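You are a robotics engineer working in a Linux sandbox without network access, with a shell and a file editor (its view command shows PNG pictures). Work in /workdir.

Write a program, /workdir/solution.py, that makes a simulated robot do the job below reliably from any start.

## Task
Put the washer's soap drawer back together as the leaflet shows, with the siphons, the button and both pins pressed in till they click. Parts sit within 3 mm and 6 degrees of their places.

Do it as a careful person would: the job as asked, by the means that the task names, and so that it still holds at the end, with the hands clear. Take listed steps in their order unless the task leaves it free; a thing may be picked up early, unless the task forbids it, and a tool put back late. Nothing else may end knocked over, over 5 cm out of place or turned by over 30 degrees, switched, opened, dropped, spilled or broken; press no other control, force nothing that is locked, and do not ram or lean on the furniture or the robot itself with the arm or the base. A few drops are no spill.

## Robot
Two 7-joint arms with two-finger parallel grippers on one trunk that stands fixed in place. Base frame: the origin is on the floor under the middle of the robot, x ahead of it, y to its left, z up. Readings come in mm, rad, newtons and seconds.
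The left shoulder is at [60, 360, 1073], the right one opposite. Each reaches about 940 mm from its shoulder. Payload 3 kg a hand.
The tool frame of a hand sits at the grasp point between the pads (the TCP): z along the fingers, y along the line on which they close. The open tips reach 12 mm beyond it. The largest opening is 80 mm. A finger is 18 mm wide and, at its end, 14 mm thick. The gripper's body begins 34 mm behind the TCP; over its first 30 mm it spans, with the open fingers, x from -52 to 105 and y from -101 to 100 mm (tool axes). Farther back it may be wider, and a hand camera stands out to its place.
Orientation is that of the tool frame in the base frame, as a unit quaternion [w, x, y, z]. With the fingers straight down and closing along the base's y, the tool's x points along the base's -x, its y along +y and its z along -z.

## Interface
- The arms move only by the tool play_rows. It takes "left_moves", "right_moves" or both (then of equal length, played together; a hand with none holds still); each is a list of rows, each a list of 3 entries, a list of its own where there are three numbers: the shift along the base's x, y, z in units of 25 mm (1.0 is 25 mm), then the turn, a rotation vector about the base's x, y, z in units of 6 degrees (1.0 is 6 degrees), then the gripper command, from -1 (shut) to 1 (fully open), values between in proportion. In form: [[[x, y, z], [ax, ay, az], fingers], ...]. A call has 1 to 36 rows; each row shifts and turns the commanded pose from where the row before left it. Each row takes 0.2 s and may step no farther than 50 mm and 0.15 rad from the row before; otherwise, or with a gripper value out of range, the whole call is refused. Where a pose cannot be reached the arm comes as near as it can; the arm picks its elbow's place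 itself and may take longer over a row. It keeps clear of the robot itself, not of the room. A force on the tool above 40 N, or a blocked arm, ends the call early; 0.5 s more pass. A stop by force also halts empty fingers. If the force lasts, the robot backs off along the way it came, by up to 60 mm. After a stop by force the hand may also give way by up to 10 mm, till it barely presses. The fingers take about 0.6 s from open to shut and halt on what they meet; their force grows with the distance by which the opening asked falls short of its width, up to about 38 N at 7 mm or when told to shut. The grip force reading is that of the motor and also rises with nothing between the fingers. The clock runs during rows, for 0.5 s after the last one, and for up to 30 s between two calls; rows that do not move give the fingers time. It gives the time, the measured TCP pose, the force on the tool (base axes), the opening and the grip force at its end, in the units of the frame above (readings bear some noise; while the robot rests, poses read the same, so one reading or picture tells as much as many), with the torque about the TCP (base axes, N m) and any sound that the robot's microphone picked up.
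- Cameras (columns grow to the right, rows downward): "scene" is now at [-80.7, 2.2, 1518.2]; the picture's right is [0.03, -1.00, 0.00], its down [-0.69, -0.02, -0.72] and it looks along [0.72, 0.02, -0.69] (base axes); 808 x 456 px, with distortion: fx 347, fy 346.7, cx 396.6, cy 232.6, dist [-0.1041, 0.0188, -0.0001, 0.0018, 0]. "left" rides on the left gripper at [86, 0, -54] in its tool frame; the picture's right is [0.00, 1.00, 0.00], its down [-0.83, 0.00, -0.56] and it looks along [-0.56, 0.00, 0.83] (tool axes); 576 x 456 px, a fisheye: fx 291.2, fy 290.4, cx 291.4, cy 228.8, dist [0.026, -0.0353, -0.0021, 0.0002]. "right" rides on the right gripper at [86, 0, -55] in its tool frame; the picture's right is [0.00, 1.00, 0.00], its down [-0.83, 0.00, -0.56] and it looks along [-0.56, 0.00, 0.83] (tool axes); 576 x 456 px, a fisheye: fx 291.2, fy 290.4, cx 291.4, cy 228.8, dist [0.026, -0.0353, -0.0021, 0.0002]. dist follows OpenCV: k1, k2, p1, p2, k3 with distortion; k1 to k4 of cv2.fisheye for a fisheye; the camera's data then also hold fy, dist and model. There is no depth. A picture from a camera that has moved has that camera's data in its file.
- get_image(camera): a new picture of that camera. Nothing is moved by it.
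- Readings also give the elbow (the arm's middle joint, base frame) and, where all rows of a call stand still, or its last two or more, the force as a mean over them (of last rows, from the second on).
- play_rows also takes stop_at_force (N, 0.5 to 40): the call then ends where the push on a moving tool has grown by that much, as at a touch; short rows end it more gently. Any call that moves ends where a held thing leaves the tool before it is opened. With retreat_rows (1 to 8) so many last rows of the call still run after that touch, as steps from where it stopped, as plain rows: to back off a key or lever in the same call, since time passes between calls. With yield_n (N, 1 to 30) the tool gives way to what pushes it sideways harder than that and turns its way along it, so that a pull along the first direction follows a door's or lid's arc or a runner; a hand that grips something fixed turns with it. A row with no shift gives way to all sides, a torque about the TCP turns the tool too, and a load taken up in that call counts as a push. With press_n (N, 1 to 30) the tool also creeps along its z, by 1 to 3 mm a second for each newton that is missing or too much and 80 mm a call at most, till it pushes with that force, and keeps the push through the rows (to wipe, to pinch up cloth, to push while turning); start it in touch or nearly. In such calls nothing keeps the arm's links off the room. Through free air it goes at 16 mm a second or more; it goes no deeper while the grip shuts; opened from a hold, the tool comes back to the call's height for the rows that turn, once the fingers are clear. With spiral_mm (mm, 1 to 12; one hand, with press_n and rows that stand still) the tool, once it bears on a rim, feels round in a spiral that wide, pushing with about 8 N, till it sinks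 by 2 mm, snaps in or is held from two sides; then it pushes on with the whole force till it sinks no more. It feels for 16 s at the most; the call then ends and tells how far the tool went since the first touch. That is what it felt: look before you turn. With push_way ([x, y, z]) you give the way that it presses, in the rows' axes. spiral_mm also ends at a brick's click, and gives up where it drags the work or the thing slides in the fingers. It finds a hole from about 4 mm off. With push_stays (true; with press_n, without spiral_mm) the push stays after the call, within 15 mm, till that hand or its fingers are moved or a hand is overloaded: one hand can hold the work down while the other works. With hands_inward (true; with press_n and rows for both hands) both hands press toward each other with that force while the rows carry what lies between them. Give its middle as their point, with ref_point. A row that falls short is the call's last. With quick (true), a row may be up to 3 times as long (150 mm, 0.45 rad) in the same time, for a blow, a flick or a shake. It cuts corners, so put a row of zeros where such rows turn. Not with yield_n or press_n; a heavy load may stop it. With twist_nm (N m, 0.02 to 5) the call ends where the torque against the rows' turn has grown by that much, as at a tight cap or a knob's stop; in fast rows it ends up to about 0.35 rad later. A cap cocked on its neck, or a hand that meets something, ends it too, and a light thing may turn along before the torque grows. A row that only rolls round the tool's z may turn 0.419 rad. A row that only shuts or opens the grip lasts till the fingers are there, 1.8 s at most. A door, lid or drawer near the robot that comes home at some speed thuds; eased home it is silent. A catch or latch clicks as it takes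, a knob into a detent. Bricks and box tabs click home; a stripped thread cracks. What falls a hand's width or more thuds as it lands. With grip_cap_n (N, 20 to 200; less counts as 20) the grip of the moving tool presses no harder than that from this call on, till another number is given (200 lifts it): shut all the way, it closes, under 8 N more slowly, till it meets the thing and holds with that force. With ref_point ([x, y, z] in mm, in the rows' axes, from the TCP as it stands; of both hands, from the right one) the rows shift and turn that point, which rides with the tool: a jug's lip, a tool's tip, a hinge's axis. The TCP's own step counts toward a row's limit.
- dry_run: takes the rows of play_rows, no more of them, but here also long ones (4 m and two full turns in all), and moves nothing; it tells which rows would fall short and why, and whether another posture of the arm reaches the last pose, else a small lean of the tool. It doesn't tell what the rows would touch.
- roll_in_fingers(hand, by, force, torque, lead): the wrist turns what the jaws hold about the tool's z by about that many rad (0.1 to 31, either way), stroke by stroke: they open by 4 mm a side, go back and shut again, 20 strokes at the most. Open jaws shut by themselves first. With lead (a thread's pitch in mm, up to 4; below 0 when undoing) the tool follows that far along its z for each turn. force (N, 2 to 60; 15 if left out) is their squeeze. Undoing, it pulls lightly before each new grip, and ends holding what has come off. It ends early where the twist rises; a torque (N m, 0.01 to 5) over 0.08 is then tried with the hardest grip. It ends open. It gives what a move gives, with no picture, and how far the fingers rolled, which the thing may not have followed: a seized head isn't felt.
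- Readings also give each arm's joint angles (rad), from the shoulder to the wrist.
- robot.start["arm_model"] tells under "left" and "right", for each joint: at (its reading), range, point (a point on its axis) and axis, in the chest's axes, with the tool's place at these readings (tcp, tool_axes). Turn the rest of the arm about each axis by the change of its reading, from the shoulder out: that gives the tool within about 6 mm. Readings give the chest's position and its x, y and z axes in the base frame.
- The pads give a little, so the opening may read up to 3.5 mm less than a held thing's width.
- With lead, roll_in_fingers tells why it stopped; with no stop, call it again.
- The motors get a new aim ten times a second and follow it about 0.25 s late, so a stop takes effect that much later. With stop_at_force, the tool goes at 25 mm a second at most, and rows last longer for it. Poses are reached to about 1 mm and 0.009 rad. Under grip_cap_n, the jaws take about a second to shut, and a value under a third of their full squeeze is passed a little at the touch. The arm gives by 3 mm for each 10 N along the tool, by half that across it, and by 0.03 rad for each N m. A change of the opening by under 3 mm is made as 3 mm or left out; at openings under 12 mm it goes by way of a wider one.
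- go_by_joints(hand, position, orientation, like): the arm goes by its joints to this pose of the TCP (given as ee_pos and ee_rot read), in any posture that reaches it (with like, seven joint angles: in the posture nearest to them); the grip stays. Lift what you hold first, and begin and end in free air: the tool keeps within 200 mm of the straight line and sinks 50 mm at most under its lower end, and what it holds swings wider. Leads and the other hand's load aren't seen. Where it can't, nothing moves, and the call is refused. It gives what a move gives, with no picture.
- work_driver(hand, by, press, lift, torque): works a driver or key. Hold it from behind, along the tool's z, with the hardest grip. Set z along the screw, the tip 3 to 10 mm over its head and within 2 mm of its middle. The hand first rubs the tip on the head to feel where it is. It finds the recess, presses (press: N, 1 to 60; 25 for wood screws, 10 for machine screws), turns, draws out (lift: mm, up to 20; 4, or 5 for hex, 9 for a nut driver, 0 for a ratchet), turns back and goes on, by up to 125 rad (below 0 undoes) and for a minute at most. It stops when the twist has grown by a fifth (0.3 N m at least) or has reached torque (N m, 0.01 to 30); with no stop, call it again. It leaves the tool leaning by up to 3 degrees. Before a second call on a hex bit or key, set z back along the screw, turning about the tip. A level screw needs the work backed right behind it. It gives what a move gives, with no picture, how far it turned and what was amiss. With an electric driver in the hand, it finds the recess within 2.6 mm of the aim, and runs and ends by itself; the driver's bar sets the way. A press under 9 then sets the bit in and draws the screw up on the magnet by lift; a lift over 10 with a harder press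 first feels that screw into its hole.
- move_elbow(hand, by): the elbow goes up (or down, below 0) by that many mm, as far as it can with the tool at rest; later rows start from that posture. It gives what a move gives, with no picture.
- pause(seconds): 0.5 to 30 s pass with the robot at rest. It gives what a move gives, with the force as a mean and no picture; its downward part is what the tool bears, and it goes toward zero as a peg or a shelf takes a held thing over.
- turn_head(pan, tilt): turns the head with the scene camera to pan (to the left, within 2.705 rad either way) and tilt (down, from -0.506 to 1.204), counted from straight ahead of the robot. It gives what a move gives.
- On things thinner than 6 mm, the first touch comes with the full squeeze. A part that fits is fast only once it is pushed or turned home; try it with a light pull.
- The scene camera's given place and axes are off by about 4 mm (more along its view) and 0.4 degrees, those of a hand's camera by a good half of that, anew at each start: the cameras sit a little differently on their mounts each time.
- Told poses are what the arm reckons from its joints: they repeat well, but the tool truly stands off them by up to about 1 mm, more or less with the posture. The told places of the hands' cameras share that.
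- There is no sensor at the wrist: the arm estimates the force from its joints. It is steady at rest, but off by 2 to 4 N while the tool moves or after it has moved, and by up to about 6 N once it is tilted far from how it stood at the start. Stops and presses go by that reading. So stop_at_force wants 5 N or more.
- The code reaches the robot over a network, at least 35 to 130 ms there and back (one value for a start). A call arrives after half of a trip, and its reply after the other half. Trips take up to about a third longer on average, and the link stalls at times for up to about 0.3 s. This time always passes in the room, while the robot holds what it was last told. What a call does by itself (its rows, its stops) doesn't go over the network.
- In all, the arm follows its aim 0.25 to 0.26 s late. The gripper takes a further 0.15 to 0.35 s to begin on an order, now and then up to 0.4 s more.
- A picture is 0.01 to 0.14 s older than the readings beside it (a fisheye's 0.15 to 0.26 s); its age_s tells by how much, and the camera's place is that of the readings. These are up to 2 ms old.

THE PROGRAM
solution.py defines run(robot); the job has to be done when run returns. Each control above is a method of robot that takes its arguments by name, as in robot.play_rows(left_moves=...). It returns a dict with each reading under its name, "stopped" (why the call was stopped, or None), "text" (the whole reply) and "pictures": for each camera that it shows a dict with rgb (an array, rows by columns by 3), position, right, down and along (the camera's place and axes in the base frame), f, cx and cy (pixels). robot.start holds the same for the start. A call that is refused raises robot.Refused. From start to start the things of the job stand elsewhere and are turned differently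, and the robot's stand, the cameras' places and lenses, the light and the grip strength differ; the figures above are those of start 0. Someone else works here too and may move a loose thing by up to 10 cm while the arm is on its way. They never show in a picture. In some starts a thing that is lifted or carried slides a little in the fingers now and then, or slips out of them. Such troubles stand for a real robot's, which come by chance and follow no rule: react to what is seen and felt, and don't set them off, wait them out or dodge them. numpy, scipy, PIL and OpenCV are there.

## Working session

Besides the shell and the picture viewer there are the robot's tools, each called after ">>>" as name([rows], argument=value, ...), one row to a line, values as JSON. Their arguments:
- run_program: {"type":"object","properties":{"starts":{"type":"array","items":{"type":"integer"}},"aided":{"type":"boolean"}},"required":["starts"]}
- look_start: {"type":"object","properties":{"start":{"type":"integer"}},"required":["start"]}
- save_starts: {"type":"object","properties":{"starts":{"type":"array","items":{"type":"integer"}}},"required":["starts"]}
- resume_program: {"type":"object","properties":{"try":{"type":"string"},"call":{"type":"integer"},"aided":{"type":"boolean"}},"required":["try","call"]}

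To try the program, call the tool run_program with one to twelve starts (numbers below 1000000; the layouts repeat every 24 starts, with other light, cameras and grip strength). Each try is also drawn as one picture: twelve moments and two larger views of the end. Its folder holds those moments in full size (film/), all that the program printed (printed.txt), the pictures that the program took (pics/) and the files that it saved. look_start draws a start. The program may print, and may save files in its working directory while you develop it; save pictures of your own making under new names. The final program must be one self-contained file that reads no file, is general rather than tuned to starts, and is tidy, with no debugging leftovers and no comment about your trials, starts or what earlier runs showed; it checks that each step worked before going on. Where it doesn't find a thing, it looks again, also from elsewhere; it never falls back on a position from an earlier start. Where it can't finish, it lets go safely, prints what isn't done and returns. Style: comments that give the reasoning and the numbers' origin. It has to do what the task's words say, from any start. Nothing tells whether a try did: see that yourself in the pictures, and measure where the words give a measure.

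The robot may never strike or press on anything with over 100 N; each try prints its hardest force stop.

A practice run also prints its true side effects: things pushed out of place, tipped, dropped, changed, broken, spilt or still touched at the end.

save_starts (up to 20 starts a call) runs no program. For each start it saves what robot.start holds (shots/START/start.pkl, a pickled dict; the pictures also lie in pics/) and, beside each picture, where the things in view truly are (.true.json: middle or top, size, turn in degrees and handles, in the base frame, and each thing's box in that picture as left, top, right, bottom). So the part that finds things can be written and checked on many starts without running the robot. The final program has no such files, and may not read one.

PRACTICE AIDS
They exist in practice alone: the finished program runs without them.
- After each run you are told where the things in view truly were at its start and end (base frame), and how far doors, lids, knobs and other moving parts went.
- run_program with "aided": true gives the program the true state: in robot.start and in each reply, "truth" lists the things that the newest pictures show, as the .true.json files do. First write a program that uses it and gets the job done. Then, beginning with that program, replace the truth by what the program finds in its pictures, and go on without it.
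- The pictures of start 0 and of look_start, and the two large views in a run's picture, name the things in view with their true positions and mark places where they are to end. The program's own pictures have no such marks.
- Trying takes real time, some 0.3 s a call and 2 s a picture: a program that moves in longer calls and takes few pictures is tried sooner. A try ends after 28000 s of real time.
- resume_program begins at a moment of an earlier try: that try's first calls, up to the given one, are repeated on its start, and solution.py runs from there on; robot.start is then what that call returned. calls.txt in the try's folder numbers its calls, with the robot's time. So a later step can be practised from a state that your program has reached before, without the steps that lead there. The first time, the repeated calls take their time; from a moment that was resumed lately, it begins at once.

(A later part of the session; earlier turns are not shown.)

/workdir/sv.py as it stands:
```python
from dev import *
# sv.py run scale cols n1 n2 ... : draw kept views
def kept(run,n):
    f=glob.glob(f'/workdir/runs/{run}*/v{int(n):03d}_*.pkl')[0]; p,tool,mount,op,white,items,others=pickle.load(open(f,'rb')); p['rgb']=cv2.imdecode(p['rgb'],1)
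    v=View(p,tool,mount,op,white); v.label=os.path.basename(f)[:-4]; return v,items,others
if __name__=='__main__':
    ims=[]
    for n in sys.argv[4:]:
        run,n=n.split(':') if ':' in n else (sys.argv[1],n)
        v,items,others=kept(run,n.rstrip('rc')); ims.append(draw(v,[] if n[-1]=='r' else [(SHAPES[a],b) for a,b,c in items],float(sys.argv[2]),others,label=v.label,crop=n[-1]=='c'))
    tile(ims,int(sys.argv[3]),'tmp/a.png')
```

```bash
cd /workdir && cat src/e_grips.py src/f_plan.py
```

```text
# ----------------------------------------------------------- grips and places

# pose: the tool in the held part's frame. entry: the same before the fingers close; it may be a
# little askew, for the pads turn a light part square. width: of the part between the pads.
# opening: on the way in. use: 'seat' fits the part, 'pass' offers it to the other hand, 'move'
# only carries it over the bench, 'pinch' takes it from wherever it fell.
Grip = namedtuple('Grip', 'pose entry width opening use lean')
LEANS = (0, 10, -10, 20, -20, 30, -30, 40, -40)   # a leaning hand reaches farther


def grips(use, x, y, tips, way, width, clear, leans=(0,), skews=(), frame=np.eye(4), flips=(0, 180)):
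    """Grips from above with the finger tips at this height, the plainest first. The hand leans
    about the line it closes on. clear is the room for each finger; skews are rotation vectors."""
    found = []
    for skew, lean, flip in itertools.product([np.zeros(3), *skews, *-np.array(skews)], leans, flips):
        height = tips + 12 * np.cos(np.radians(lean)) + 9 * abs(np.sin(np.radians(lean)))
        pose = frame @ facing(x, y, height, way + flip, lean)
        entry = frame @ shift(x, y, height) @ turn(Z, way) @ turn(skew, 1.) @ turn(Z, flip) @ turn(Y, lean) @ DOWN
        found.append((abs(lean) + 2 * np.linalg.norm(skew),
                      Grip(pose, entry, width, min(80, width + 2 * clear + .4 * abs(skew[2])), use, lean)))
    return [grip for _, grip in sorted(found, key=lambda f: f[0])]


def plate_grips(name):
    """The tab by its edges, which centres the plate in the pads' grooves. The finger tips have
    to stay above the body's rim."""
    return grips('seat', 0, 0, 52.5, 0, 2 * SHAPES[name].boxes[1, 1, 1], 7, skews=(3 * X, 4 * Y))


def cup_grips():
    """The bays leave no room round a cup, so it is set in by its stem."""
    return (grips('seat', 0, 0, 26, 90, 10, 6) + grips('move', 0, 0, 24, 0, 50, 7, LEANS[:7])
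            + grips('move', 0, 0, 24, 90, 62, 7, LEANS[:7]))


def peg_grips(name, shank_at):
    """A lying peg is lifted by its shank, the head away from the camera, and the other hand
    takes the head end on, its tips 3 mm short of the head's underside."""
    shape = SHAPES[name]
    (_, r), _, (_, length) = shape.boxes[0]
    (_, R), _, (_, top) = shape.boxes[1]
    lying = inverse(shape.rests[0])
    return (grips('seat', 0, 0, length + 3.2, 0, 2 * R, 7)
            + grips('pass', shank_at - top / 2, 0, 1.5, 0, 2 * r, 8, (0,), [12 * Z], lying, flips=[0])
            + grips('move', 0, 0, 1.5, 90, top, 6, LEANS, [12 * Z], lying)
            + grips('move', length / 2 if length < 30 else 0, 0, 1.5, 0, 2 * R, 6, LEANS, [25 * Z], lying)
            + grips('move', shank_at - top / 2, 0, 1.5, 0, 2 * r, 8, LEANS, [12 * Z], lying))


GRIPS = {
    'body': (grips('move', 5, 39, 32, 0, 58, 8, LEANS[:7]) + grips('move', 15, 11.5, 38, 0, 3, 9, LEANS[:3])
             + grips('move', 2, 34, 38, 90, 4, 9, LEANS[:7])),
    'divider': plate_grips('divider'),
    'gate': plate_grips('gate'),
    'strainer': plate_grips('strainer'),
    'bleach cup': cup_grips(),
    'softener cup': cup_grips(),
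    'bleach siphon': peg_grips('bleach siphon', 24),
    'softener siphon': peg_grips('softener siphon', 24),
    'cover': (grips('seat', 0, 0, 7, 90, 12, 8, LEANS[:5], [3 * X]) + grips('move', 0, 0, 5, 0, 40, 7, LEANS[:7])),
    'button': peg_grips('button', 4.5),
    'front': grips('seat', 6.9, 0, 59.5, 90, 8, 8, LEANS[:7], [4 * X]),
    'first pin': peg_grips('first pin', 8),
    'second pin': peg_grips('second pin', 8),
}


def pinches(shape, T):
    """Grips for a part that lies anyhow at T, on any two opposite faces, the firmest first."""
    points, normals, area = surface(shape, 4000)
    lines = [Z, *(turn(Z, t)[:3, 1] for t in range(0, 180, 15 if shape.kind == 'peg' else 90))]
    found = []
    for y, lean in itertools.product([y for y in lines if abs(y @ T[2, :3]) < .6], range(-45, 46, 15)):
        down = unit(y * (y @ T[2, :3]) - T[2, :3])
        frame = np.eye(4)
        frame[:3, :3] = turn(y, lean)[:3, :3] @ np.array([np.cross(y, down), y, down]).T
        p, square = points @ frame[:3, :3], normals @ y
        for x in p[:, 0].mean() + np.arange(-5, 6) * min(shape.radius / 5, 8):
            strip = np.abs(p[:, 0] - x) < 9
            if strip.sum() < 20:
                continue
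            # The palm lies 46 mm behind the finger tips, and the pads are 17 mm long.
            first, last = p[strip, 2].min() + 2, min(p[strip, 2].max() - .1, p[:, 2].min() + 43)
            for tips in np.linspace(first, last, max(0, min(7, int((last - first) / 3 + 2)))):
                passed = strip & (p[:, 2] < tips)
                lo, hi = p[passed, 1].min(), p[passed, 1].max()
                faces = [p[passed & (p[:, 2] > tips - 17) & (square * side > .97) & (np.abs(p[:, 1] - at) < 1)]
                         for side, at in ((-1, lo), (1, hi))]
                touch = min(map(len, faces)) * area
                if touch < 12 or hi - lo > 75 or np.linalg.norm((faces[0].mean(0) - faces[1].mean(0))[::2]) > 4:
                    continue
                at = np.vstack(faces).mean(0)
                cost = (np.linalg.norm(at - p.mean(0)) / 6 + abs(at[0] - x) / 3 + abs(lean) / 30 + 4 * abs(y @ T[2, :3])
                        - min(touch, 60) / 20 - min(tips - at[2], 6) + max(0, hi - lo - 68) / 3)
                for flip, clear in itertools.product((0, 180), (6, 3)):
                    pose = frame @ shift(x, (lo + hi) / 2, tips - 12) @ turn(Z, flip)
                    found.append((cost - clear / 2, Grip(pose, pose, hi - lo, min(80, hi - lo + 2 * clear), 'pinch', lean)))
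    return [grip for _, grip in sorted(found, key=lambda f: f[0])]


# poses: the ways the part may sit, in the body's frame. entry: how far above its place it first
# meets something. clicks: it has to be pressed home.
Seat = namedtuple('Seat', 'poses entry clicks')


def seat(x, y, z, turns, entry, clicks=False):
    return Seat([shift(x, y, z) @ turn(Z, t) for t in turns], entry, clicks)


# In the leaflet's order. A round part's turns are those that leave room for the fingers.
SEATS = {
    'divider': seat(GROOVES[0], -27.5, 4, (0, 180), 51),
    'gate': seat(GROOVES[1], -27.5, 4, (0, 180), 51),
    'strainer': seat(GROOVES[2], -27.5, 4, (0, 180), 51),
    'bleach cup': seat(36, 39, 4, (0, 180), 51),
    'softener cup': seat(-32, 39, 4, (0, 180), 51),
    'bleach siphon': seat(36, 39, 14, (90, 270), 29, True),
    'softener siphon': seat(-32, 39, 14, (90, 270), 29, True),
    'cover': seat(2, 39, RIM, (0, 180), 9),
    'button': seat(-98.5, 39, RIM - 16, (0, 180), 16, True),
    'front': seat(120.5, 0, 0, (0,), 50),
    'first pin': seat(105, 42, 39.5, (0, 180), 18.5, True),
    'second pin': seat(105, -42, 39.5, (0, 180), 18.5, True),
}


def skin(boxes, step=7):
    """Points all over the faces of these boxes."""
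    points = []
    for box in boxes:
        axes = [np.linspace(lo, hi, int(np.ceil((hi - lo) / step)) + 1) for lo, hi in box]
        grid = np.array(np.meshgrid(*axes)).reshape(3, -1).T
        points.append(grid[(grid[..., None] == box).any((1, 2))])
    return np.vstack(points)


@functools.lru_cache(None)
def hand_skin(opening):
    boxes = hand_boxes(opening)
    return np.vstack([skin(boxes[:6], 7), skin(boxes[6:-1], 12), skin(boxes[-1:], 30)])


def hands_clear(given, taken, tool):
    """True if a hand at the pose tool in the other's frame can come in and shut, and the other open."""
    boxes = np.vstack([hand_boxes(given.width), hand_boxes(min(80, given.width + 20))[:6]]) + [-2, 2]
    for back, opening in ((0, taken.width), (0, taken.opening), (20, taken.opening), (45, taken.opening)):
        points = apply(drawn_back(tool, back), hand_skin(round(opening)))[:, None]
        if ((points > boxes[..., 0]) & (points < boxes[..., 1])).all(-1).any():
            return False
    return True


class Terrain:
    """A height map of the bench and the things (boxes, pose) on it, grown by a margin. What is
    free on it can also be reached from straight above."""
    CELL, CORNER, SIZE = 2., np.array([100, -900]), (600, 900)

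    def __init__(self, things, margin=4):
        tiles = []
        for boxes, pose in things:
            for box in boxes:
                levels = np.linspace(*box[2], int(np.ptp(box[2]) * np.hypot(*pose[:2, 2]) / 5) + 2)   # slices follow a leaning thing
                tiles += [apply(pose, corners([*box[:2], z])) for z in zip(levels, levels[1:])]
        self.height = np.full(self.SIZE, BENCH, np.float32)
        for tile in sorted(tiles, key=lambda t: t[:, 2].max()):
            hull = cv2.convexHull(self.cells(tile)[:, ::-1].copy())
            cv2.fillConvexPoly(self.height, hull, tile[:, 2].max() + min(margin - 2, 3))
        size = 2 * round(margin / self.CELL) + 1
        self.height = cv2.dilate(self.height, cv2.getStructuringElement(cv2.MORPH_ELLIPSE, (size, size)))

    def cells(self, points):
        return np.clip((points[..., :2] - self.CORNER) / self.CELL + .5, 0, np.subtract(self.SIZE, 1)).astype(np.int32)

    def above(self, points):
        cells = self.cells(points)
        return points[..., 2] - self.height[cells[..., 0], cells[..., 1]]

    def gap(self, poses, points):
        """For each pose the least height of the points above the map."""
        gaps = [np.zeros(0)]
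        for i in range(0, len(poses), 200):
            T = np.asarray(poses[i:i + 200], np.float32)
            gaps.append(self.above(points.astype(np.float32) @ T[:, :3, :3].transpose(0, 2, 1) + T[:, None, :3, 3]).min(1))
        return np.concatenate(gaps)


# ------------------------------------------------------------------ planning

# What a hand holds: the part, the grip and the part's pose in the tool frame.
Load = namedtuple('Load', 'name grip pose')
# An arm and a grip to take a thing with.
Way = namedtuple('Way', 'arm grip')
# How a part changes hands: the giver's tool pose, the taker's grip and the turn about the part's axis to it.
Meeting = namedtuple('Meeting', 'tool grip roll')
# How a thing gets to another place on the bench.
Move = namedtuple('Move', 'name arm grip goal')


def can_hold(arm, tools, opening, terrain, spare=0.):
    """True for tool poses that point down, are within reach and leave the hand clear."""
    ok = tools[:, 2, 2] < -.7
    if ok.any():
        ok[ok] = within_reach(arm.side, tools[ok], spare)
        ok[ok] = terrain.gap(tools[ok], hand_skin(round(opening))) > 0
    return ok


def distance_to(box, frames, points):
    """For each level frame the least distance, seen from above, from the points to a box in it."""
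    local = (points[None, :, :2] - frames[:, None, :2, 3]) @ frames[:, :2, :2]
    return np.linalg.norm(local - np.clip(local, box[:2, 0], box[:2, 1]), axis=-1).min(1)


def bounds(points):
    return np.c_[points.min(0), points.max(0)]


class Scene:
    """What is known of the things, and the choice of grips and places."""

    def __init__(self, arms):
        self.arms = arms
        self.at = {}        # poses of the things on the bench
        self.seated = {}    # poses of the fitted parts in the body's frame
        self.missing = {}   # where to look for the things whose pose is not known
        self.area = None    # the bench, as far as things were seen to stand on it

    def pose(self, name):
        return self.at['body'] @ self.seated[name] if name in self.seated else self.at[name]

    def standing(self, *but):
        """The names of the things that are not in a hand."""
        carried = self.holder and self.holder.load.name == 'body'
        return [n for n in [*self.at, *self.seated] if n not in but and not (carried and (n == 'body' or n in self.seated))]

    def solids(self, *but):
        return [(SHAPES[n].boxes, self.pose(n)) for n in self.standing(*but)]

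    def walls(self, *but):
        return [(SHAPES[n].walls, self.pose(n)) for n in self.standing(*but)]

    @property
    def holder(self):
        return next((arm for arm in self.arms if arm.load), None)

    def other(self, arm):
        return self.arms[self.arms[0] is arm]

    def put(self, name, pose):
        """Note a thing's place, without the height error of the arm that saw it if it stands as usual."""
        self.missing.pop(name, None)
        self.at[name] = pose
        if not self.astray(name):
            self.at[name] = self.lowered(name)

    def lowered(self, name):
        return SHAPES[name].grounded(self.at[name], BENCH + 6 * (SHAPES[name].kind == 'plate'))

    def astray(self, name):
        """True unless the part is on the bench, or a plate in the block, and the usual way up."""
        T = self.at[name]
        return name in SEATS and (angle(T[2, :3], SHAPES[name].rests[0][2, :3]) > 5 or apart(T, self.lowered(name)) > 2.5)

    def footprint(self, name):
        """Points round the thing's outline as seen from above."""
        hull = cv2.convexHull(apply(self.at[name], SHAPES[name].points)[:, :2].astype(np.float32))[:, 0]
        return along_line(np.c_[np.vstack([hull, hull[:1]]), np.zeros(len(hull) + 1)], 8)[0]

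    def spots(self, name, now, step, twist):
        """Poses all over the bench for a thing lying as it does at now, and how far each keeps
        from the rim of the known area."""
        shape = SHAPES[name]
        grid = [np.arange(lo, hi, step) for lo, hi in self.area[:2]]
        turns = [turn(Z, t) @ shift(*-apply(now, shape.middle)[:2]) @ now for t in np.arange(0, 360, twist)]
        poses = (np.array([shift(*p) for p in itertools.product(*grid)])[:, None] @ turns).reshape(-1, 4, 4)
        p = corners(bounds(shape.points)) @ poses[:, :2, :3].transpose(0, 2, 1) + poses[:, None, :2, 3]
        inside = np.minimum(p - self.area[:2, 0], self.area[:2, 1] - p).min((1, 2))
        return poses[inside > 10], inside[inside > 10]

    def roomy_spots(self, name, now, keep_clear=None):
        """The free ones among the spots, those with most room round them and near to now first."""
        shape = SHAPES[name]
        poses, inside = self.spots(name, now, 25, 30)
        level = shift(*-apply(now, shape.middle)[:2]) @ now
        outline, frames = bounds(apply(level, shape.points)), poses @ inverse(level)
        room = distance_to(outline, frames, np.vstack([self.footprint(n) for n in self.at if n != name]))
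        ok = (room > 15) & (Terrain(self.solids(name)).gap(poses, shape.middle[None]) > 0)
        if keep_clear is not None:
            ok &= distance_to(outline, frames, keep_clear) > 25
        cost = (np.linalg.norm(frames[:, :2, 3] - apply(now, shape.middle)[:2], axis=1) / 8
                - np.minimum(room, 90) - np.minimum(inside, 50))
        return poses[ok][np.argsort(cost[ok])]

    def seat_choices(self, name, arm, grip, terrain):
        """The poses in the body in which this arm can fit the part with this grip."""
        poses = np.array(SEATS[name].poses)
        goals = self.at['body'] @ poses
        return poses[can_hold(arm, goals @ grip.pose, grip.width + 6, terrain)
                     & (terrain.gap(goals, skin(SHAPES[name].boxes)) > -1)]

    def seat_terrain(self, name, *but):
        return Terrain(self.solids('body', name, *self.seated, *but))

    def setters(self, name, *but):
        """The arms and grips that can fit the part."""
        terrain = self.seat_terrain(name, *but)
        return [Way(arm, grip) for grip in GRIPS[name] if grip.use == 'seat' for arm in self.arms
                if len(self.seat_choices(name, arm, grip, terrain))]

    def ways(self, name, *but):
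        """Every way to pick the part up that ends in its seat, wherever it may lie."""
        direct = self.setters(name, *but)
        return direct + [Way(arm, grip) for grip in GRIPS[name] if grip.use == 'pass'
                         for arm in self.arms if any(way.arm is not arm for way in direct)]

    def way(self, name):
        """The plainest way from where the part lies, or None."""
        if self.astray(name):
            return self.way_from_anywhere(name)
        terrain = Terrain(self.solids(name))
        for way in self.ways(name):
            if can_hold(way.arm, self.at[name][None] @ way.grip.entry, way.grip.opening, terrain)[0]:
                return way

    def way_from_anywhere(self, name):
        """For a part that fell: the grip that fits it, else one that the other hand can take it
        from, else any by which it can be laid down in the open."""
        terrain, setters, T = Terrain(self.walls(name), 2), self.setters(name), self.at[name]

        def free(arm, grip):
            return can_hold(arm, np.array([drawn_back(T @ grip.entry, mm) for mm in (0, 15, 30)]), grip.opening, terrain).all()

        for way in setters:
            if free(*way):
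                return way
        fallback = None
        for grip, arm in itertools.product(pinches(SHAPES[name], T), self.arms):
            if free(arm, grip):
                if self.meeting(arm, Load(name, grip, inverse(grip.pose)), setters):
                    return Way(arm, grip)
                fallback = fallback or Way(arm, grip)
        return fallback

    def meeting(self, giver, load, setters):
        """How the other hand can take the load with a grip that fits it, or None. A lying peg is
        best taken across the giver's grip, for then the two pairs of pads square it both ways."""
        grips = [way.grip for way in setters if way.arm is not giver and np.allclose(way.grip.entry, way.grip.pose)]
        for roll in [turn(Z, t) for t in ((90, 0, 45, 135) if SHAPES[load.name].kind == 'peg' else (0,))]:
            for lean in sorted({abs(grip.lean) for grip in grips}):
                found = [(cost, Meeting(tool, grip, roll)) for grip in grips if abs(grip.lean) == lean
                         and hands_clear(load.grip, grip, load.pose @ roll @ grip.pose)
                         for cost, tool in self.meeting_place(giver, load.pose @ roll @ grip.pose)]
                if found:
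                    return min(found, key=lambda f: f[0])[1]

    def meeting_place(self, giver, taken):
        """Yields the cost and pose of the giver's tool, if there is one, that lets the other tool
        stand at taken in its frame: each wrist on its own side, low over a free part of the bench."""
        wrists = np.array([-250 * Z, apply(taken, -250 * Z)])
        left = giver.side * unit(wrists[0] - wrists[1])
        ahead = unit(np.cross(left, wrists.mean(0) + 1))
        frame = np.eye(4)
        frame[:3, :3] = ahead, left, np.cross(ahead, left)
        terrain = Terrain(self.solids(), 15)
        places = np.array(list(itertools.product(range(420, 681, 20), range(-160, 161, 20), range(820, 971, 25))))
        below = places[:, 2] - terrain.above(places[:, None] + circle(0, 0, 0, 40, 12)).min(1)
        cost = places[:, 2] + 3 * below + np.abs(places[:, 1]) / 8 + 3 * np.maximum(0, self.area[0, 0] + 70 - places[:, 0])
        turns = [turn(Y, t) @ frame for t in range(0, 360, 30)]
        turns = [R for R in turns if max(R[2, 2], (R @ taken)[2, 2]) < .2]
        tools = np.array([shift(*p) for p in places])[:, None] @ turns
        tools, cost = tools.reshape(-1, 4, 4), np.repeat(cost, len(turns))
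        ok = np.ones(len(tools), bool)
        for side, poses in ((giver.side, tools), (-giver.side, tools @ taken), (-giver.side, tools @ drawn_back(taken, 100))):
            ok &= within_reach(side, poses, 20)
            cost = cost + 200 * poses[:, 2, 2] + 10 * np.abs(posture(side, poses)[3] + .8)
        for i in np.flatnonzero(ok)[np.argsort(cost[ok])]:
            if terrain.gap([tools[i], tools[i] @ taken], hand_skin(30)).min() > 15:
                yield cost[i], tools[i]
                return

    def lifts(self, name, *but):
        """The arms and grips that can lift the thing where it lies."""
        terrain = Terrain(self.solids(name, *but))
        return [(arm, grip) for grip in GRIPS[name] for arm in self.arms
                if can_hold(arm, self.at[name][None] @ grip.entry, grip.opening, terrain)[0]]

    def carries(self, name, poses, *but):
        """Moves to those of the poses that one grip can both start from and end at, in their order."""
        terrain = Terrain(self.solids(name, *but))
        lifts = self.lifts(name, *but)[:12]
        for i in range(0, len(poses) if lifts else 0, 40):
            for arm, grip in lifts:
                ok = can_hold(arm, poses[i:i + 40] @ grip.pose, grip.opening, terrain, 10)
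                if ok.any():
                    yield Move(name, arm, grip, poses[i + ok.argmax()])

    def move_aside(self, name, keep_clear=None):
        """A move to a roomy place from which the part can go on to its seat, or None. With
        keep_clear, getting off those points is enough."""
        poses, terrain = self.roomy_spots(name, self.at[name], keep_clear), Terrain(self.solids(name))
        onward = np.zeros(len(poses), bool)
        for way in self.ways(name):
            if np.allclose(way.grip.entry, way.grip.pose) and not way.grip.lean:
                onward[~onward] = can_hold(way.arm, poses[~onward] @ way.grip.pose, way.grip.opening + 10, terrain, 30)
        move = next(self.carries(name, poses[onward]), None)
        return move if move or keep_clear is None else next(self.carries(name, poses), None)

    def body_costs(self, poses, spare):
        """For each pose of the body, about how many extra moves the parts' reach would call for."""
        cost = np.zeros(len(poses))
        for name in SEATS.keys() & self.at.keys():
            kind, place = SHAPES[name].kind, self.at[name][:2, 3]
            fits = {arm: np.any([within_reach(arm.side, poses @ pose @ grip.pose, spare) for pose in SEATS[name].poses
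                                 for grip in GRIPS[name][:2 // len(SEATS[name].poses)]], 0) for arm in self.arms}
            lifters = {a for a in self.arms if a.side * place[1] >= 0 or np.hypot(*place - (60, 360 * a.side)) < 770}
            setters = [a for a in self.arms if (lifters - {a} if kind == 'peg' else a in lifters)]
            cost += np.where(np.any([fits[a] for a in setters], 0), 0,
                             np.where(np.any(list(fits.values()), 0) & (kind != 'plate'), 1.5, 100))
        return cost

    def body_moves(self, stay=True):
        """The moves that bring the body to a place where the hands can fit all that is left; none
        if it stands well. A move counts 1, and a thing that stands close part of one."""
        now = self.at['body']
        poses = self.spots('body', now, 20, 15)[0]
        poses = np.vstack([now[None], poses[(np.abs(poses[:, 1, 3]) < 260) & (poses[:, 0, 3] < 780)]])
        shifts = np.linalg.norm((poses - now)[:, :3, 3], axis=1)
        cost = self.body_costs(poses, 25) + 1 + shifts / 500 + 100 * (shifts < 30) * (not stay)
        cost[0] = self.body_costs(now[None], 5)[0] if stay else 100
        least, blocks = np.r_[4, np.full(len(poses) - 1, 15)], {}
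        for name in self.at.keys() - {'body'}:
            kind = SHAPES[name].kind
            length = 147 if kind == 'stand' or 'pin' in name else 122   # these are still there when the front is on
            gap = distance_to(np.array([(-115, length), (-70, 70)]), poses, self.footprint(name))
            blocks[name] = gap < least
            cost += np.where(blocks[name], 100 if kind in ('stand', 'plate') else 1.5,
                             .6 * ramp(gap, 100 if kind == 'peg' else 45, 15))
        for i in np.argsort(cost)[:150]:
            if cost[i] > 99:
                break
            if i == 0:
                return []
            blockers = [n for n in sorted(blocks) if blocks[n][i]]
            last = next(self.carries('body', poses[i:i + 1], *blockers), None)
            if last:
                trial, moves = copy.copy(self), []
                for name in blockers:
                    moves.append(trial.move_aside(name, apply(poses[i], skin([[(-125, 150), (-80, 80), (0, 1)]], 15))))
                    trial.at = {**trial.at, name: moves[-1].goal} if moves[-1] else trial.at
                if all(moves):
                    return moves + [last]
        raise Trouble('no place was found for the body that both hands can work at')

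    def freeing_moves(self, name):
        """Moves that should open a way for a part that has none: its own, a neighbour's or the body's."""
        move = self.ways(name) and self.move_aside(name)
        if move:
            return [move]
        places = [apply(T, SHAPES[name].middle) for T in (self.at[name], self.at['body'] @ SEATS[name].poses[0])]
        around = np.vstack([p + circle(0, 0, 0, r) for p in places for r in (1, 50, 100)])
        movable = [n for n in self.at if n in GRIPS and n != name and SHAPES[n].kind != 'plate'
                   and distance_to(np.zeros((2, 2)), np.array([shift(*p) for p in places]), self.footprint(n)).min() < 200]
        movable.sort(key=lambda n: n == 'body')
        for group in [*itertools.combinations(movable, 1), *itertools.combinations(movable, 2)]:
            if self.ways(name, *group) and self.lifts(name, *group):
                for other in group:
                    move = other != 'body' and self.move_aside(other, around)
                    if move:
                        return [move]
        return self.body_moves(stay=False)
```

```bash
cd /workdir && cat src/g_job.py
```

```text
# ------------------------------------------------------------------- the job

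class Job(Scene):
    def __init__(self, robot):
        readings = dict(robot.start)
        super().__init__([Arm(robot, readings, name) for name in ('left', 'right')])
        for arm in self.arms:
            arm.calibrate(robot.start['pictures'][arm.name])

    # -- moving through free air

    def travel(self, arm, goal, rest=1):
        """Up, across and down, as low as is safe for the hand and its load."""
        terrain = Terrain(self.solids(), 10)
        points = hand_skin(round(max(arm.asked, arm.reading('opening'))))
        if arm.load:
            points = np.vstack([points, apply(arm.load.pose, skin(SHAPES[arm.load.name].boxes))])
        for again in (False, True):
            if again or abs(arm.reading('joint angles')[2]) > 1.7:
                arm.move(up(arm.aim, max(0, 1000 - arm.aim[2, 3])), rest=1)
                note('unwind', arm.name, again, np.array(arm.reading('joint angles')))
                arm.unwind(up(goal, max(0, 960 - goal[2, 3])) if again else arm.pose)
            for level in np.arange(min(arm.aim[2, 3], goal[2, 3]), 1100, 10):
                A, B = (up(T, max(0, level - T[2, 3])) for T in (arm.aim, goal))
                if terrain.gap(arm.way(A, B, step=15, twist=5), points).min() > 12:
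                    break
            reply = arm.move(A, B, goal, rest=rest, step=35)
            note('travel', arm.name, round(level), reply, apart(arm.pose, goal), twisted(arm.pose, goal), arm)
            arm.sync()
            if apart(arm.pose, goal) < 5 and twisted(arm.pose, goal) < 3:
                return
            if reply['stopped']:
                break
        raise Trouble(f'the {arm.name} hand did not get to its place ({reply["stopped"]})')

    def park(self, arm):
        place = facing(400, 520 * arm.side, 1060, 0)
        if apart(arm.pose, place) > 10:
            self.travel(arm, place, 0)

    # -- looking

    def survey(self):
        """Eight pictures from 320 mm over the bench, half of them looking back at the robot."""
        views = []
        for arm in self.arms:
            self.park(arm)
        for arm in self.arms:
            arm.asked, own = 0. if arm.load else 80., []
            for x, y, way in ((590, 420, 0), (590, 130, 0), (720, 130, 180), (720, 400, 180)):
                arm.move(facing(x, y * arm.side, 1060, way, 20), rest=1)
                own.append(arm.look())
            arm.balance(own)
            views += own
            self.park(arm)
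        return views

    def find_all(self):
        views = self.survey()
        for name, shape in SHAPES.items():
            score, pose = (self.search_block(views, name) if shape.kind == 'plate' else
                           search(views, shape, self.solids(), (750, 40), 640))
            note('found', name, score, pose)
            if score < (.1 if shape.kind == 'plate' else .3):
                raise Trouble(f'the {name} was not found')
            self.put(name, pose)
        self.area = bounds(np.vstack([self.footprint(n) for n in self.at]))

    def search_block(self, views, name):
        """A plate stands in one of the block's slots, 6 mm over the bench."""
        shape, found = SHAPES[name], []
        for x in SLOTS:
            T = self.at['draining block'] @ shift(x, 0, 6)
            if not any(apart(T, other) < 15 and SHAPES[n].kind == 'plate' for n, other in self.at.items()):
                best = best_views(views, apply(T, shape.middle), [])
                result = fit(best, shape, T, self.solids(), (1.5, 5, .7, .3, 1, .5), T, reach=4)
                found.append(rated(best, shape, result, self.solids()))
        return max(found, key=lambda f: f.score)

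    def hiders(self, arm, *but):
        load = arm.load
        return self.walls(*but) + ([(SHAPES[load.name].boxes, arm.pose @ load.pose)] if load else [])

    def riders(self, name):
        return [(SHAPES[n], pose) for n, pose in self.seated.items() if name == 'body']

    def lose(self, name, place):
        """The body stays on the map, since the fitted parts hang on its pose."""
        self.missing[name] = place
        if name != 'body':
            self.at.pop(name, None)
            self.seated.pop(name, None)

    def locate(self, arm, view, name):
        """The thing's pose as this arm sees it from close by. Only the body is wide enough to
        show its distance; the others are taken to be at the height that is known."""
        shape, T, riders, astray = SHAPES[name], self.at[name], self.riders(name), self.astray(name)
        others = self.hiders(arm, name, *(self.seated if riders else ()))
        if astray:
            result = fit([view], shape, T, others, (3, 3, .1, 0, 0, 3), reach=3, plain=True)
        elif shape.kind == 'plate':
            result = fit([view], shape, T, others, (3, 5, .7, .5, 1.5, 2), T, reach=5)
        else:
            result = fit([view], shape, T, others, (30, 30, .1, 0, 0, 30), reach=6, riders=riders)
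        if name == 'body':
            result = fit([view], shape, result.pose, others, (30, 30, 1, 0, 0, 30), reach=1.5, riders=riders)
        note('locate', name, view, result, T, others)
        if result.rough < (.4 if astray else .6):
            self.lose(name, apply(T, shape.middle))
            raise Trouble(f'the {name} was not where it had been')
        self.put(name, result.pose)
        return result.pose

    def look_round(self, arm, place):
        """Four pictures from all sides, 250 mm over the bench, as nearly over the place as the arm can."""
        self.park(self.other(arm))
        arm.asked, terrain = 0. if arm.load else 80., Terrain(self.solids(), 15)
        for x, y in np.linspace(place[:2], (500, 200 * arm.side), 20):
            tools = np.array([facing(x, y, 930, way) for way in range(0, 360, 30)])
            tools = tools[can_hold(arm, tools, 80, terrain, 10)]
            if len(tools) >= 8:
                break
        views = []
        for tool in tools[np.argsort(posture(arm.side, tools)[3])[np.linspace(0, len(tools) - 1, 4).astype(int)]]:
            self.travel(arm, tool)
            views.append(arm.look())
        return views

    def hints(self, name):
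        """Poses in which a part is half sunk in something: in its seat, on top of it, in the block's slots."""
        seat = SEATS[name]
        slots = [self.at['draining block'] @ shift(x, 0, 6) for x in SLOTS if SHAPES[name].kind == 'plate']
        return slots + [up(self.at['body'] @ seat.poses[0], mm) for mm in (0, 6, 12)[:3 if seat.clicks else 1]]

    def find_again(self, name):
        """Look round the place where a thing was last. It may have been moved by 10 cm or have
        fallen; if it is not there, it may have rolled anywhere."""
        shape, place = SHAPES[name], self.missing[name]
        arm = self.holder or self.arms[int(place[1] < 0)]
        views = self.look_round(arm, place)
        alike = [(SHAPES[n].boxes, self.pose(n)) for n in [*self.at, *self.seated] if SHAPES[n].colour == shape.colour]
        found = (search(views, shape, self.solids(name, *self.seated), place, 130, self.riders(name)) if name == 'body' else
                 seek(views, shape, self.walls(), alike, place, 160, self.hints(name)))
        note('again', name, found, views, self, place)
        if found.score < .3:
            found = search(self.survey(), shape, self.solids(name, *(self.seated if name == 'body' else ())), (750, 40), 640)
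            if found.score:
                self.missing[name] = apply(found.pose, shape.middle)
            raise Trouble(f'the {name} was not found')
        self.put(name, found.pose)

    def check_load(self, arm, *views):
        """The part's pose in the tool frame. The pads fix it along the line they close on, and
        their grooves centre what is round or thin, unless it has slid."""
        load = arm.load
        shape, T = SHAPES[load.name], arm.pose @ load.pose
        free = {'peg': (0, 0, 3, 0, 0, 0), 'cup': (.1, 0, 3, .1, .1, 5),
                'plate': (.5, 0, 3, .3, 2, .3)}.get(shape.kind, (3, .1, 3, .2, 3, .2))
        if load.grip.use != 'seat':
            free = (4, .5, 3, 1.5, 6, 2) if load.grip.use == 'pinch' else (4, .2, 2, .5, 4, 1)
        best = fit(views, shape, T, free=free, frame=arm.pose, reach=4, plain=True)
        note('load', load.name, views[-1], best, T, arm.pose)
        if best.share < .7:
            rigid = shape.kind == 'peg' and load.grip.use == 'seat'
            slid = max((fit(views, shape, up(arm.pose @ turn(Y, pitch) @ load.pose, -sag), reach=5, frame=arm.pose,
                            free=free if rigid else np.maximum(free, (3, 0, 5, 0, 6, 0)), plain=True)
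                        for sag in (-3, 3, 8) for pitch in ((0,) if rigid else (0, -9, 9))), key=lambda f: f.share)
            if slid.share > best.share + .15 and slid.count > 30:
                best = slid
                note('load', load.name, views[-1], best, T, arm.pose)
                arm.load = load._replace(pose=inverse(arm.pose) @ best.pose)
        return inverse(arm.pose) @ best.pose if best.share > .4 and best.count > 30 else load.pose

    # -- handling

    def grasp(self, arm, name, grip):
        opening = arm.fingers(0, 5)
        note('grasp', name, opening, grip.width)
        if not max(1.5, grip.width - 4) < opening < grip.width + 2:
            arm.fingers(grip.opening, 4)
            raise Trouble(f'the fingers closed to {opening:.1f} mm on the {name}, not {grip.width:.0f}')
        arm.load = Load(name, grip, inverse(grip.pose))

    def let_go(self, arm, room=3.5):
        """Open just enough, for there is little room beside a fitted part."""
        width, arm.load = arm.load.grip.width, None
        arm.fingers(width + 2 * room, 4)

    def pick(self, arm, name, grip):
        """Look from close above with the fingers out of the way, then feel down to the grip. A
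        pinch goes 1 mm farther, till the tips touch, for it may have only 3 mm to bear on."""
        self.park(self.other(arm))
        back = drawn_back if self.astray(name) else up
        hovers = [back(self.at[name] @ grip.entry, mm) for mm in range(50, 101, 10)]
        arm.asked = 80.
        self.travel(arm, hovers[np.argmax(Terrain(self.solids()).gap(hovers, hand_skin(80)) > 0)])
        tool = self.locate(arm, arm.look(), name) @ grip.entry
        arm.asked = grip.opening
        arm.fingers(grip.opening, 2)
        arm.move(back(tool, 35), step=8, rest=1)
        arm.sync()
        try:
            if (not (arm.feel(back(tool, 4), 4) and arm.feel(back(tool, -(grip.use == 'pinch')), 1.5))
                    and apart(arm.pose, tool) > 2.5):
                note('touch', arm.readings, arm.pose, tool)
                raise Trouble(f'the fingers met something on the way down to the {name}')
            self.grasp(arm, name, grip)
        except Trouble:
            arm.move(back(arm.aim, 40), step=10)
            self.lose(name, apply(self.at[name], SHAPES[name].middle))
            raise
        if name != 'body':
            del self.at[name]
        arm.move(up(arm.aim, 20), step=7)

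    def carry(self, move):
        name, arm, grip, goal = move
        self.pick(arm, name, grip)
        tool = goal @ grip.pose
        self.travel(arm, up(tool, 15))
        self.check_load(arm, arm.look())
        arm.feel(up(tool, -.5))
        self.put(name, goal)
        self.let_go(arm, (grip.opening - grip.width) / 2)
        arm.move(up(arm.aim, 50), step=15, rest=1)
        self.locate(arm, arm.look(), name)

    def lay_down(self, arm):
        """Put whatever the hand holds on a free part of the bench, to be taken afresh from there."""
        name, grip, held = arm.load
        shape, terrain = SHAPES[name], Terrain(self.solids())
        self.park(self.other(arm))
        tilts = [shape.grounded(facing(560, 100 * arm.side, 0, 0, lean) @ held, BENCH) for lean in LEANS]
        for now in sorted(tilts, key=lambda T: round(apply(T, shape.middle)[2])):   # as flat as it can be brought
            tools = self.roomy_spots(name, now)[:2000] @ inverse(held)
            tools = tools[can_hold(arm, up(tools, 6), min(80, grip.width + 20), terrain, 60)]
            if len(tools):
                break
        else:
            raise Trouble(f'there is no room to put the {name} down')
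        self.travel(arm, up(tools[0], 25))
        arm.feel(up(tools[0], -3))
        self.let_go(arm, 10)
        self.lose(name, apply(tools[0] @ held, shape.middle))
        arm.move(up(arm.aim, 60), step=15)

    def hand_over(self, giver, meeting):
        taker, name, grip = self.other(giver), giver.load.name, meeting.grip
        self.park(taker)
        self.travel(giver, meeting.tool)
        views = [giver.look()]
        tool = giver.pose @ self.check_load(giver, *views) @ meeting.roll @ grip.pose
        taker.asked = grip.opening
        self.travel(taker, drawn_back(tool, 100))
        try:
            taker.move(drawn_back(tool, 50), step=20, rest=1)
            taker.sync()
            if giver.load.grip.use == 'pinch':
                tool = giver.pose @ self.check_load(giver, *views, taker.look()) @ meeting.roll @ grip.pose
                taker.move(drawn_back(tool, 35), step=8)
            if not taker.feel(tool, 4):
                raise Trouble(f'the fingers met something on the way to the {name}')
            note('meet', offset(inverse(tool) @ taker.pose))
            self.grasp(taker, name, grip)
        except Trouble:
            taker.move(drawn_back(taker.aim, 100), step=15)
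            raise
        self.let_go(giver, 10)
        giver.move(drawn_back(giver.aim, 20), step=10, rest=1)
        if SHAPES[name].kind == 'peg':
            self.check_tilt(taker, giver.look())
        giver.move(drawn_back(giver.aim, 60), step=20)
        self.park(giver)

    def check_tilt(self, arm, view):
        """A short head can sit askew between the pads, which only a view from the side shows."""
        load = arm.load
        pivot = arm.pose @ shift(z=6.5)
        result = fit([view], SHAPES[load.name], arm.pose @ load.pose, [(hand_boxes(load.grip.width), arm.pose)],
                     (2, .5, 1, 0, 6, 0), pivot, reach=3, plain=True)
        pitch = offset(inverse(pivot) @ result.pose @ inverse(load.pose) @ shift(z=6.5))[4]
        note('tilt', load.name, view, result, arm.pose @ load.pose, arm.pose)
        if result.share > .5 and abs(pitch) > 2:
            arm.load = load._replace(pose=about(6.5 * Z, turn(Y, pitch)) @ load.pose)

    def line_up(self, arm, place, height):
        """Hover with the part this high over its place. Returns the tool's pose with the part seated."""
        for _ in range(4):
            view = arm.look()
            goal = self.locate(arm, view, 'body') @ place @ inverse(self.check_load(arm, view))
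            miss = offset(inverse(arm.pose) @ up(goal, height))
            note('miss', miss)
            if np.abs(miss).max() < 2:
                break
            if not arm.feel(up(goal, height), 4, 8):
                raise Trouble(f'the {arm.load.name} met something above its place')
            arm.sync(.5)
        return goal

    def lower(self, arm, goal, entry, wiggle):
        """Feel down toward the seat; returns the mm that are left. Through its first 5 mm it may circle
        with this radius, sinking 2 mm a turn, so that an edge caught on a rim comes free."""
        arm.feel(up(goal, entry + 6), 3, 8)
        arm.sync(.5)
        arm.feel(up(goal, entry + 3), 3, 8)
        note('down', arm, goal)
        heights = np.arange(entry + 3, entry - 5.1, -.25 if wiggle else -1.3)
        path = [shift(*wiggle * np.array([np.cos(h * np.pi), np.sin(h * np.pi)]), h) @ goal for h in heights]
        if not arm.play(path, stop_at_force=12 if wiggle else 7)['stopped'] and arm.feel(up(goal, 4), 4, 10):
            arm.feel(up(goal, -2), 1.2, 8)
        note('down', arm, goal)
        return arm.pose[2, 3] - goal[2, 3]

    def press(self, arm, goal):
        """Push harder by about 4 N a call till the catch snaps, then ease off."""
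        while not arm.snapped and arm.aim[2, 3] > goal[2, 3] - 25:
            stopped = arm.move(up(arm.aim, -2), step=1, rest=1)['stopped']
            note('press', arm, goal)
            if stopped:
                break
        arm.move(up(arm.aim, max(0, arm.pose[2, 3] - arm.aim[2, 3] - 1)), step=4)

    def seat(self, arm, choices):
        name, grip, _ = arm.load
        seat = SEATS[name]
        place = min(choices, key=lambda p: abs(posture(arm.side, self.at['body'] @ p @ grip.pose)[3][0] + .8))
        low = max(seat.entry, RIM - place[2, 3]) + 10
        self.park(self.other(arm))
        self.travel(arm, up(self.at['body'] @ place, max(low + 12, 82 - place[2, 3])) @ inverse(arm.load.pose))
        arm.snapped = False
        for wiggle in (0, 1.2, 2, 1.2):
            goal = self.line_up(arm, place, low)
            if self.lower(arm, goal, seat.entry, wiggle) < (seat.entry - 6.5 if seat.clicks else min(5, seat.entry / 2)):
                break
            arm.move(up(arm.aim, goal[2, 3] + low - arm.aim[2, 3]), step=6, rest=1)
            arm.sync()
        else:
            raise Trouble(f'the {name} does not go into its place')
        if seat.clicks:   # once in, the part grips and would lift the body if it were drawn back
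            self.press(arm, goal)
        self.let_go(arm)
        self.seated[name] = place
        arm.move(up(arm.aim, 50), step=15, rest=1)
        note('snapped', arm.snapped) if seat.clicks else 0
        note('seated', name, arm, self)

    def go_on(self, arm, name):
        """The next step with a thing in the hand."""
        load = arm.load
        if load.name == name and load.grip.use == 'seat':
            choices = self.seat_choices(name, arm, load.grip, self.seat_terrain(name))
            if len(choices):
                return self.seat(arm, choices)
        elif load.name == name and (meeting := self.meeting(arm, load, self.setters(name))):
            return self.hand_over(arm, meeting)
        self.lay_down(arm)

    def step(self, name, afresh):
        """One step toward fitting the part, from whatever state the hands are in; True once it is
        fitted. All that the body needs is a good place."""
        if self.missing:
            self.find_again(next(iter(self.missing)))
        elif self.holder and afresh:
            self.lay_down(self.holder)
        elif self.holder:
            self.go_on(self.holder, name)
        elif name in self.seated:
            return True
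        elif name != 'body' and (way := self.way(name)):
            note('way', name, way)
            self.pick(way.arm, name, way.grip)
        else:
            moves = self.body_moves() if name == 'body' else self.freeing_moves(name)
            for move in moves:
                self.carry(move)
            return not moves

    def install(self, name):
        """A grip that has failed twice is given up for a new one."""
        failures = 0
        for _ in range(24):
            try:
                if self.step(name, failures >= 2):
                    return
            except Lost as lost:
                note('TROUBLE', lost)
                self.lose(lost.name, lost.place)
            except Trouble as trouble:
                note('TROUBLE', trouble)
                failures += not self.missing
            failures *= self.holder is not None
        raise Trouble(f'the {name} could not be fitted')
```

```bash
cd /workdir && cat ag.py t30.py lg.sh all13.sh all17.sh; ls runs | tail -30
```

```text
from sv import *
class FA:
    def __init__(s,n): s.name=n; s.load=None; s.side=1 if n=='left' else -1
def case(run,k):
    n,score,pose,at,seated,area,place,tr,ks=pickle.load(open(glob.glob(f'/workdir/runs/{run}*/again_v{int(k):03d}.pkl')[0],'rb'))
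    J=Job.__new__(Job); Scene.__init__(J,[FA('left'),FA('right')]); J.at,J.seated,J.area=at,seated,area; J.missing={n:place}
    if n!='body': J.at.pop(n,None)
    V=[kept(run,x[1:])[0] for x in ks]; t=min(tr,key=lambda t: np.linalg.norm(t['centre'][:2]-place[:2])+1000*any(apart(J.pose(m),shift(*t['centre']))<20 for m in J.standing() if 'pin' in m and 'pin' in n and m!='pin holder'))
    return n,J,V,t,Found(score,pose),place
def patch(v,c,r,sc,items=(),others=(),cmap=None,label=''):
    u=v.project(np.array(c,float)); rr=int(r*291/np.linalg.norm(v.eye-c)); M=np.array([[1,0,rr-u[0]],[0,1,rr-u[1]]])*sc/(2*rr)
    src=v.picture['rgb'][:,:,::-1].copy() if cmap is None else np.repeat((v.colour(cmap)*255).astype(np.uint8)[...,None],3,2)
    im=cv2.warpAffine(src,M,(sc,sc),flags=cv2.INTER_CUBIC)
    for shape,T in items:
        pts,px,nm,s=visible_edges(v,shape,T,others)
        if len(px):
            m,cl=find_edges(v,shape.colour,px,nm,2.,True)
            for p,mm,cc in zip(px,m,cl): cv2.circle(im,tuple(np.round(M@[*p,1]).astype(int)),1,(0,255,0) if cc>.2 and abs(mm)<1.2 else (0,0,255),-1)
    cv2.putText(im,label,(3,12),0,.45,(0,255,255),1); return im
if __name__=='__main__':
    ims=[]
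    for a in sys.argv[1:]:
        n,J,V,t,f,place=case(*a.split(':')); sh=SHAPES[n]; r=sh.radius+22
        ims+=[patch(v,t['centre'],r,230,[(sh,f.pose)] if f.score and i<1 else [],J.walls(n),label=a[-6:] if not i else '') for i,v in enumerate(V)]+[patch(v,t['centre'],r,230,cmap=sh.colour) for v in V[::2]]
    tile(ims,6,'tmp/a.png')
from ag import *
def again(a):
    n,J,V,t,f,place=case(*a.split(':')); sh=SHAPES[n]
    alike=[(SHAPES[m].boxes,J.pose(m)) for m in J.standing() if SHAPES[m].colour==sh.colour]
    t0=time.time(); f=seek(V,sh,J.walls(),alike,place,160)
    c=apply(f.pose,sh.middle)-t['centre'] if f.score else None
    print(a[-8:],n,f'{time.time()-t0:.0f}s {f.score:.2f}',*((c.round(),'tilt',round(angle(f.pose[:3,2],Z)),t['tilt']) if f.score else ()),'inbody',apply(inverse(J.at['body']),t['centre']).round(),flush=True)
for a in sys.argv[1:]: again(a)
#!/bin/bash
# short view of a log
grep -E "INJECT|AGAIN|TROUBLE|FAILED|SEATED|\] way|snapped False" runs/$1*/log.txt | grep -v "slipped out" | sed 's/array//g; s/[()]//g; s/  */ /g' | cut -c1-170 | awk -v m=${2:-3} '{k=$2 $3 ($4 ~ /^v[0-9]/ ? "" : $4) ($2=="TROUBLE" ? $5 $6 : ""); c[k]++; if (c[k]<=m) print}'
export OMP_NUM_THREADS=1 OPENBLAS_NUM_THREADS=1; (python t13.py 0 1 2 3 4 5 6 7 8 9 10 11 > tmp/o1 2>&1 & python t13.py 12 13 14 15 16 17 18 19 20 21 22 23 > tmp/o2 2>&1; wait); cat tmp/o1 tmp/o2
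export OMP_NUM_THREADS=1 OPENBLAS_NUM_THREADS=1; (python t17.py tmp/a.png 0 1 2 3 4 5 6 7 8 9 10 11 > tmp/o1 2>&1 & python t17.py tmp/b.png 12 13 14 15 16 17 18 19 20 21 22 23 > tmp/o2 2>&1; wait); cat tmp/o1 tmp/o2 | cut -c1-220
013_start20
013_start35
013_start8
014_start20
014_start3
014_start8
015_start20
015_start3
015_start8
016_start8
017_start8
018_start20
018_start3
018_start8
019_start11
019_start20
019_start3
019_start8
020_start10
020_start20
020_start3
020_start8
021_start24
021_start27
021_start29
021_start31
021_start33
021_start8
022_start32
022_start38
```

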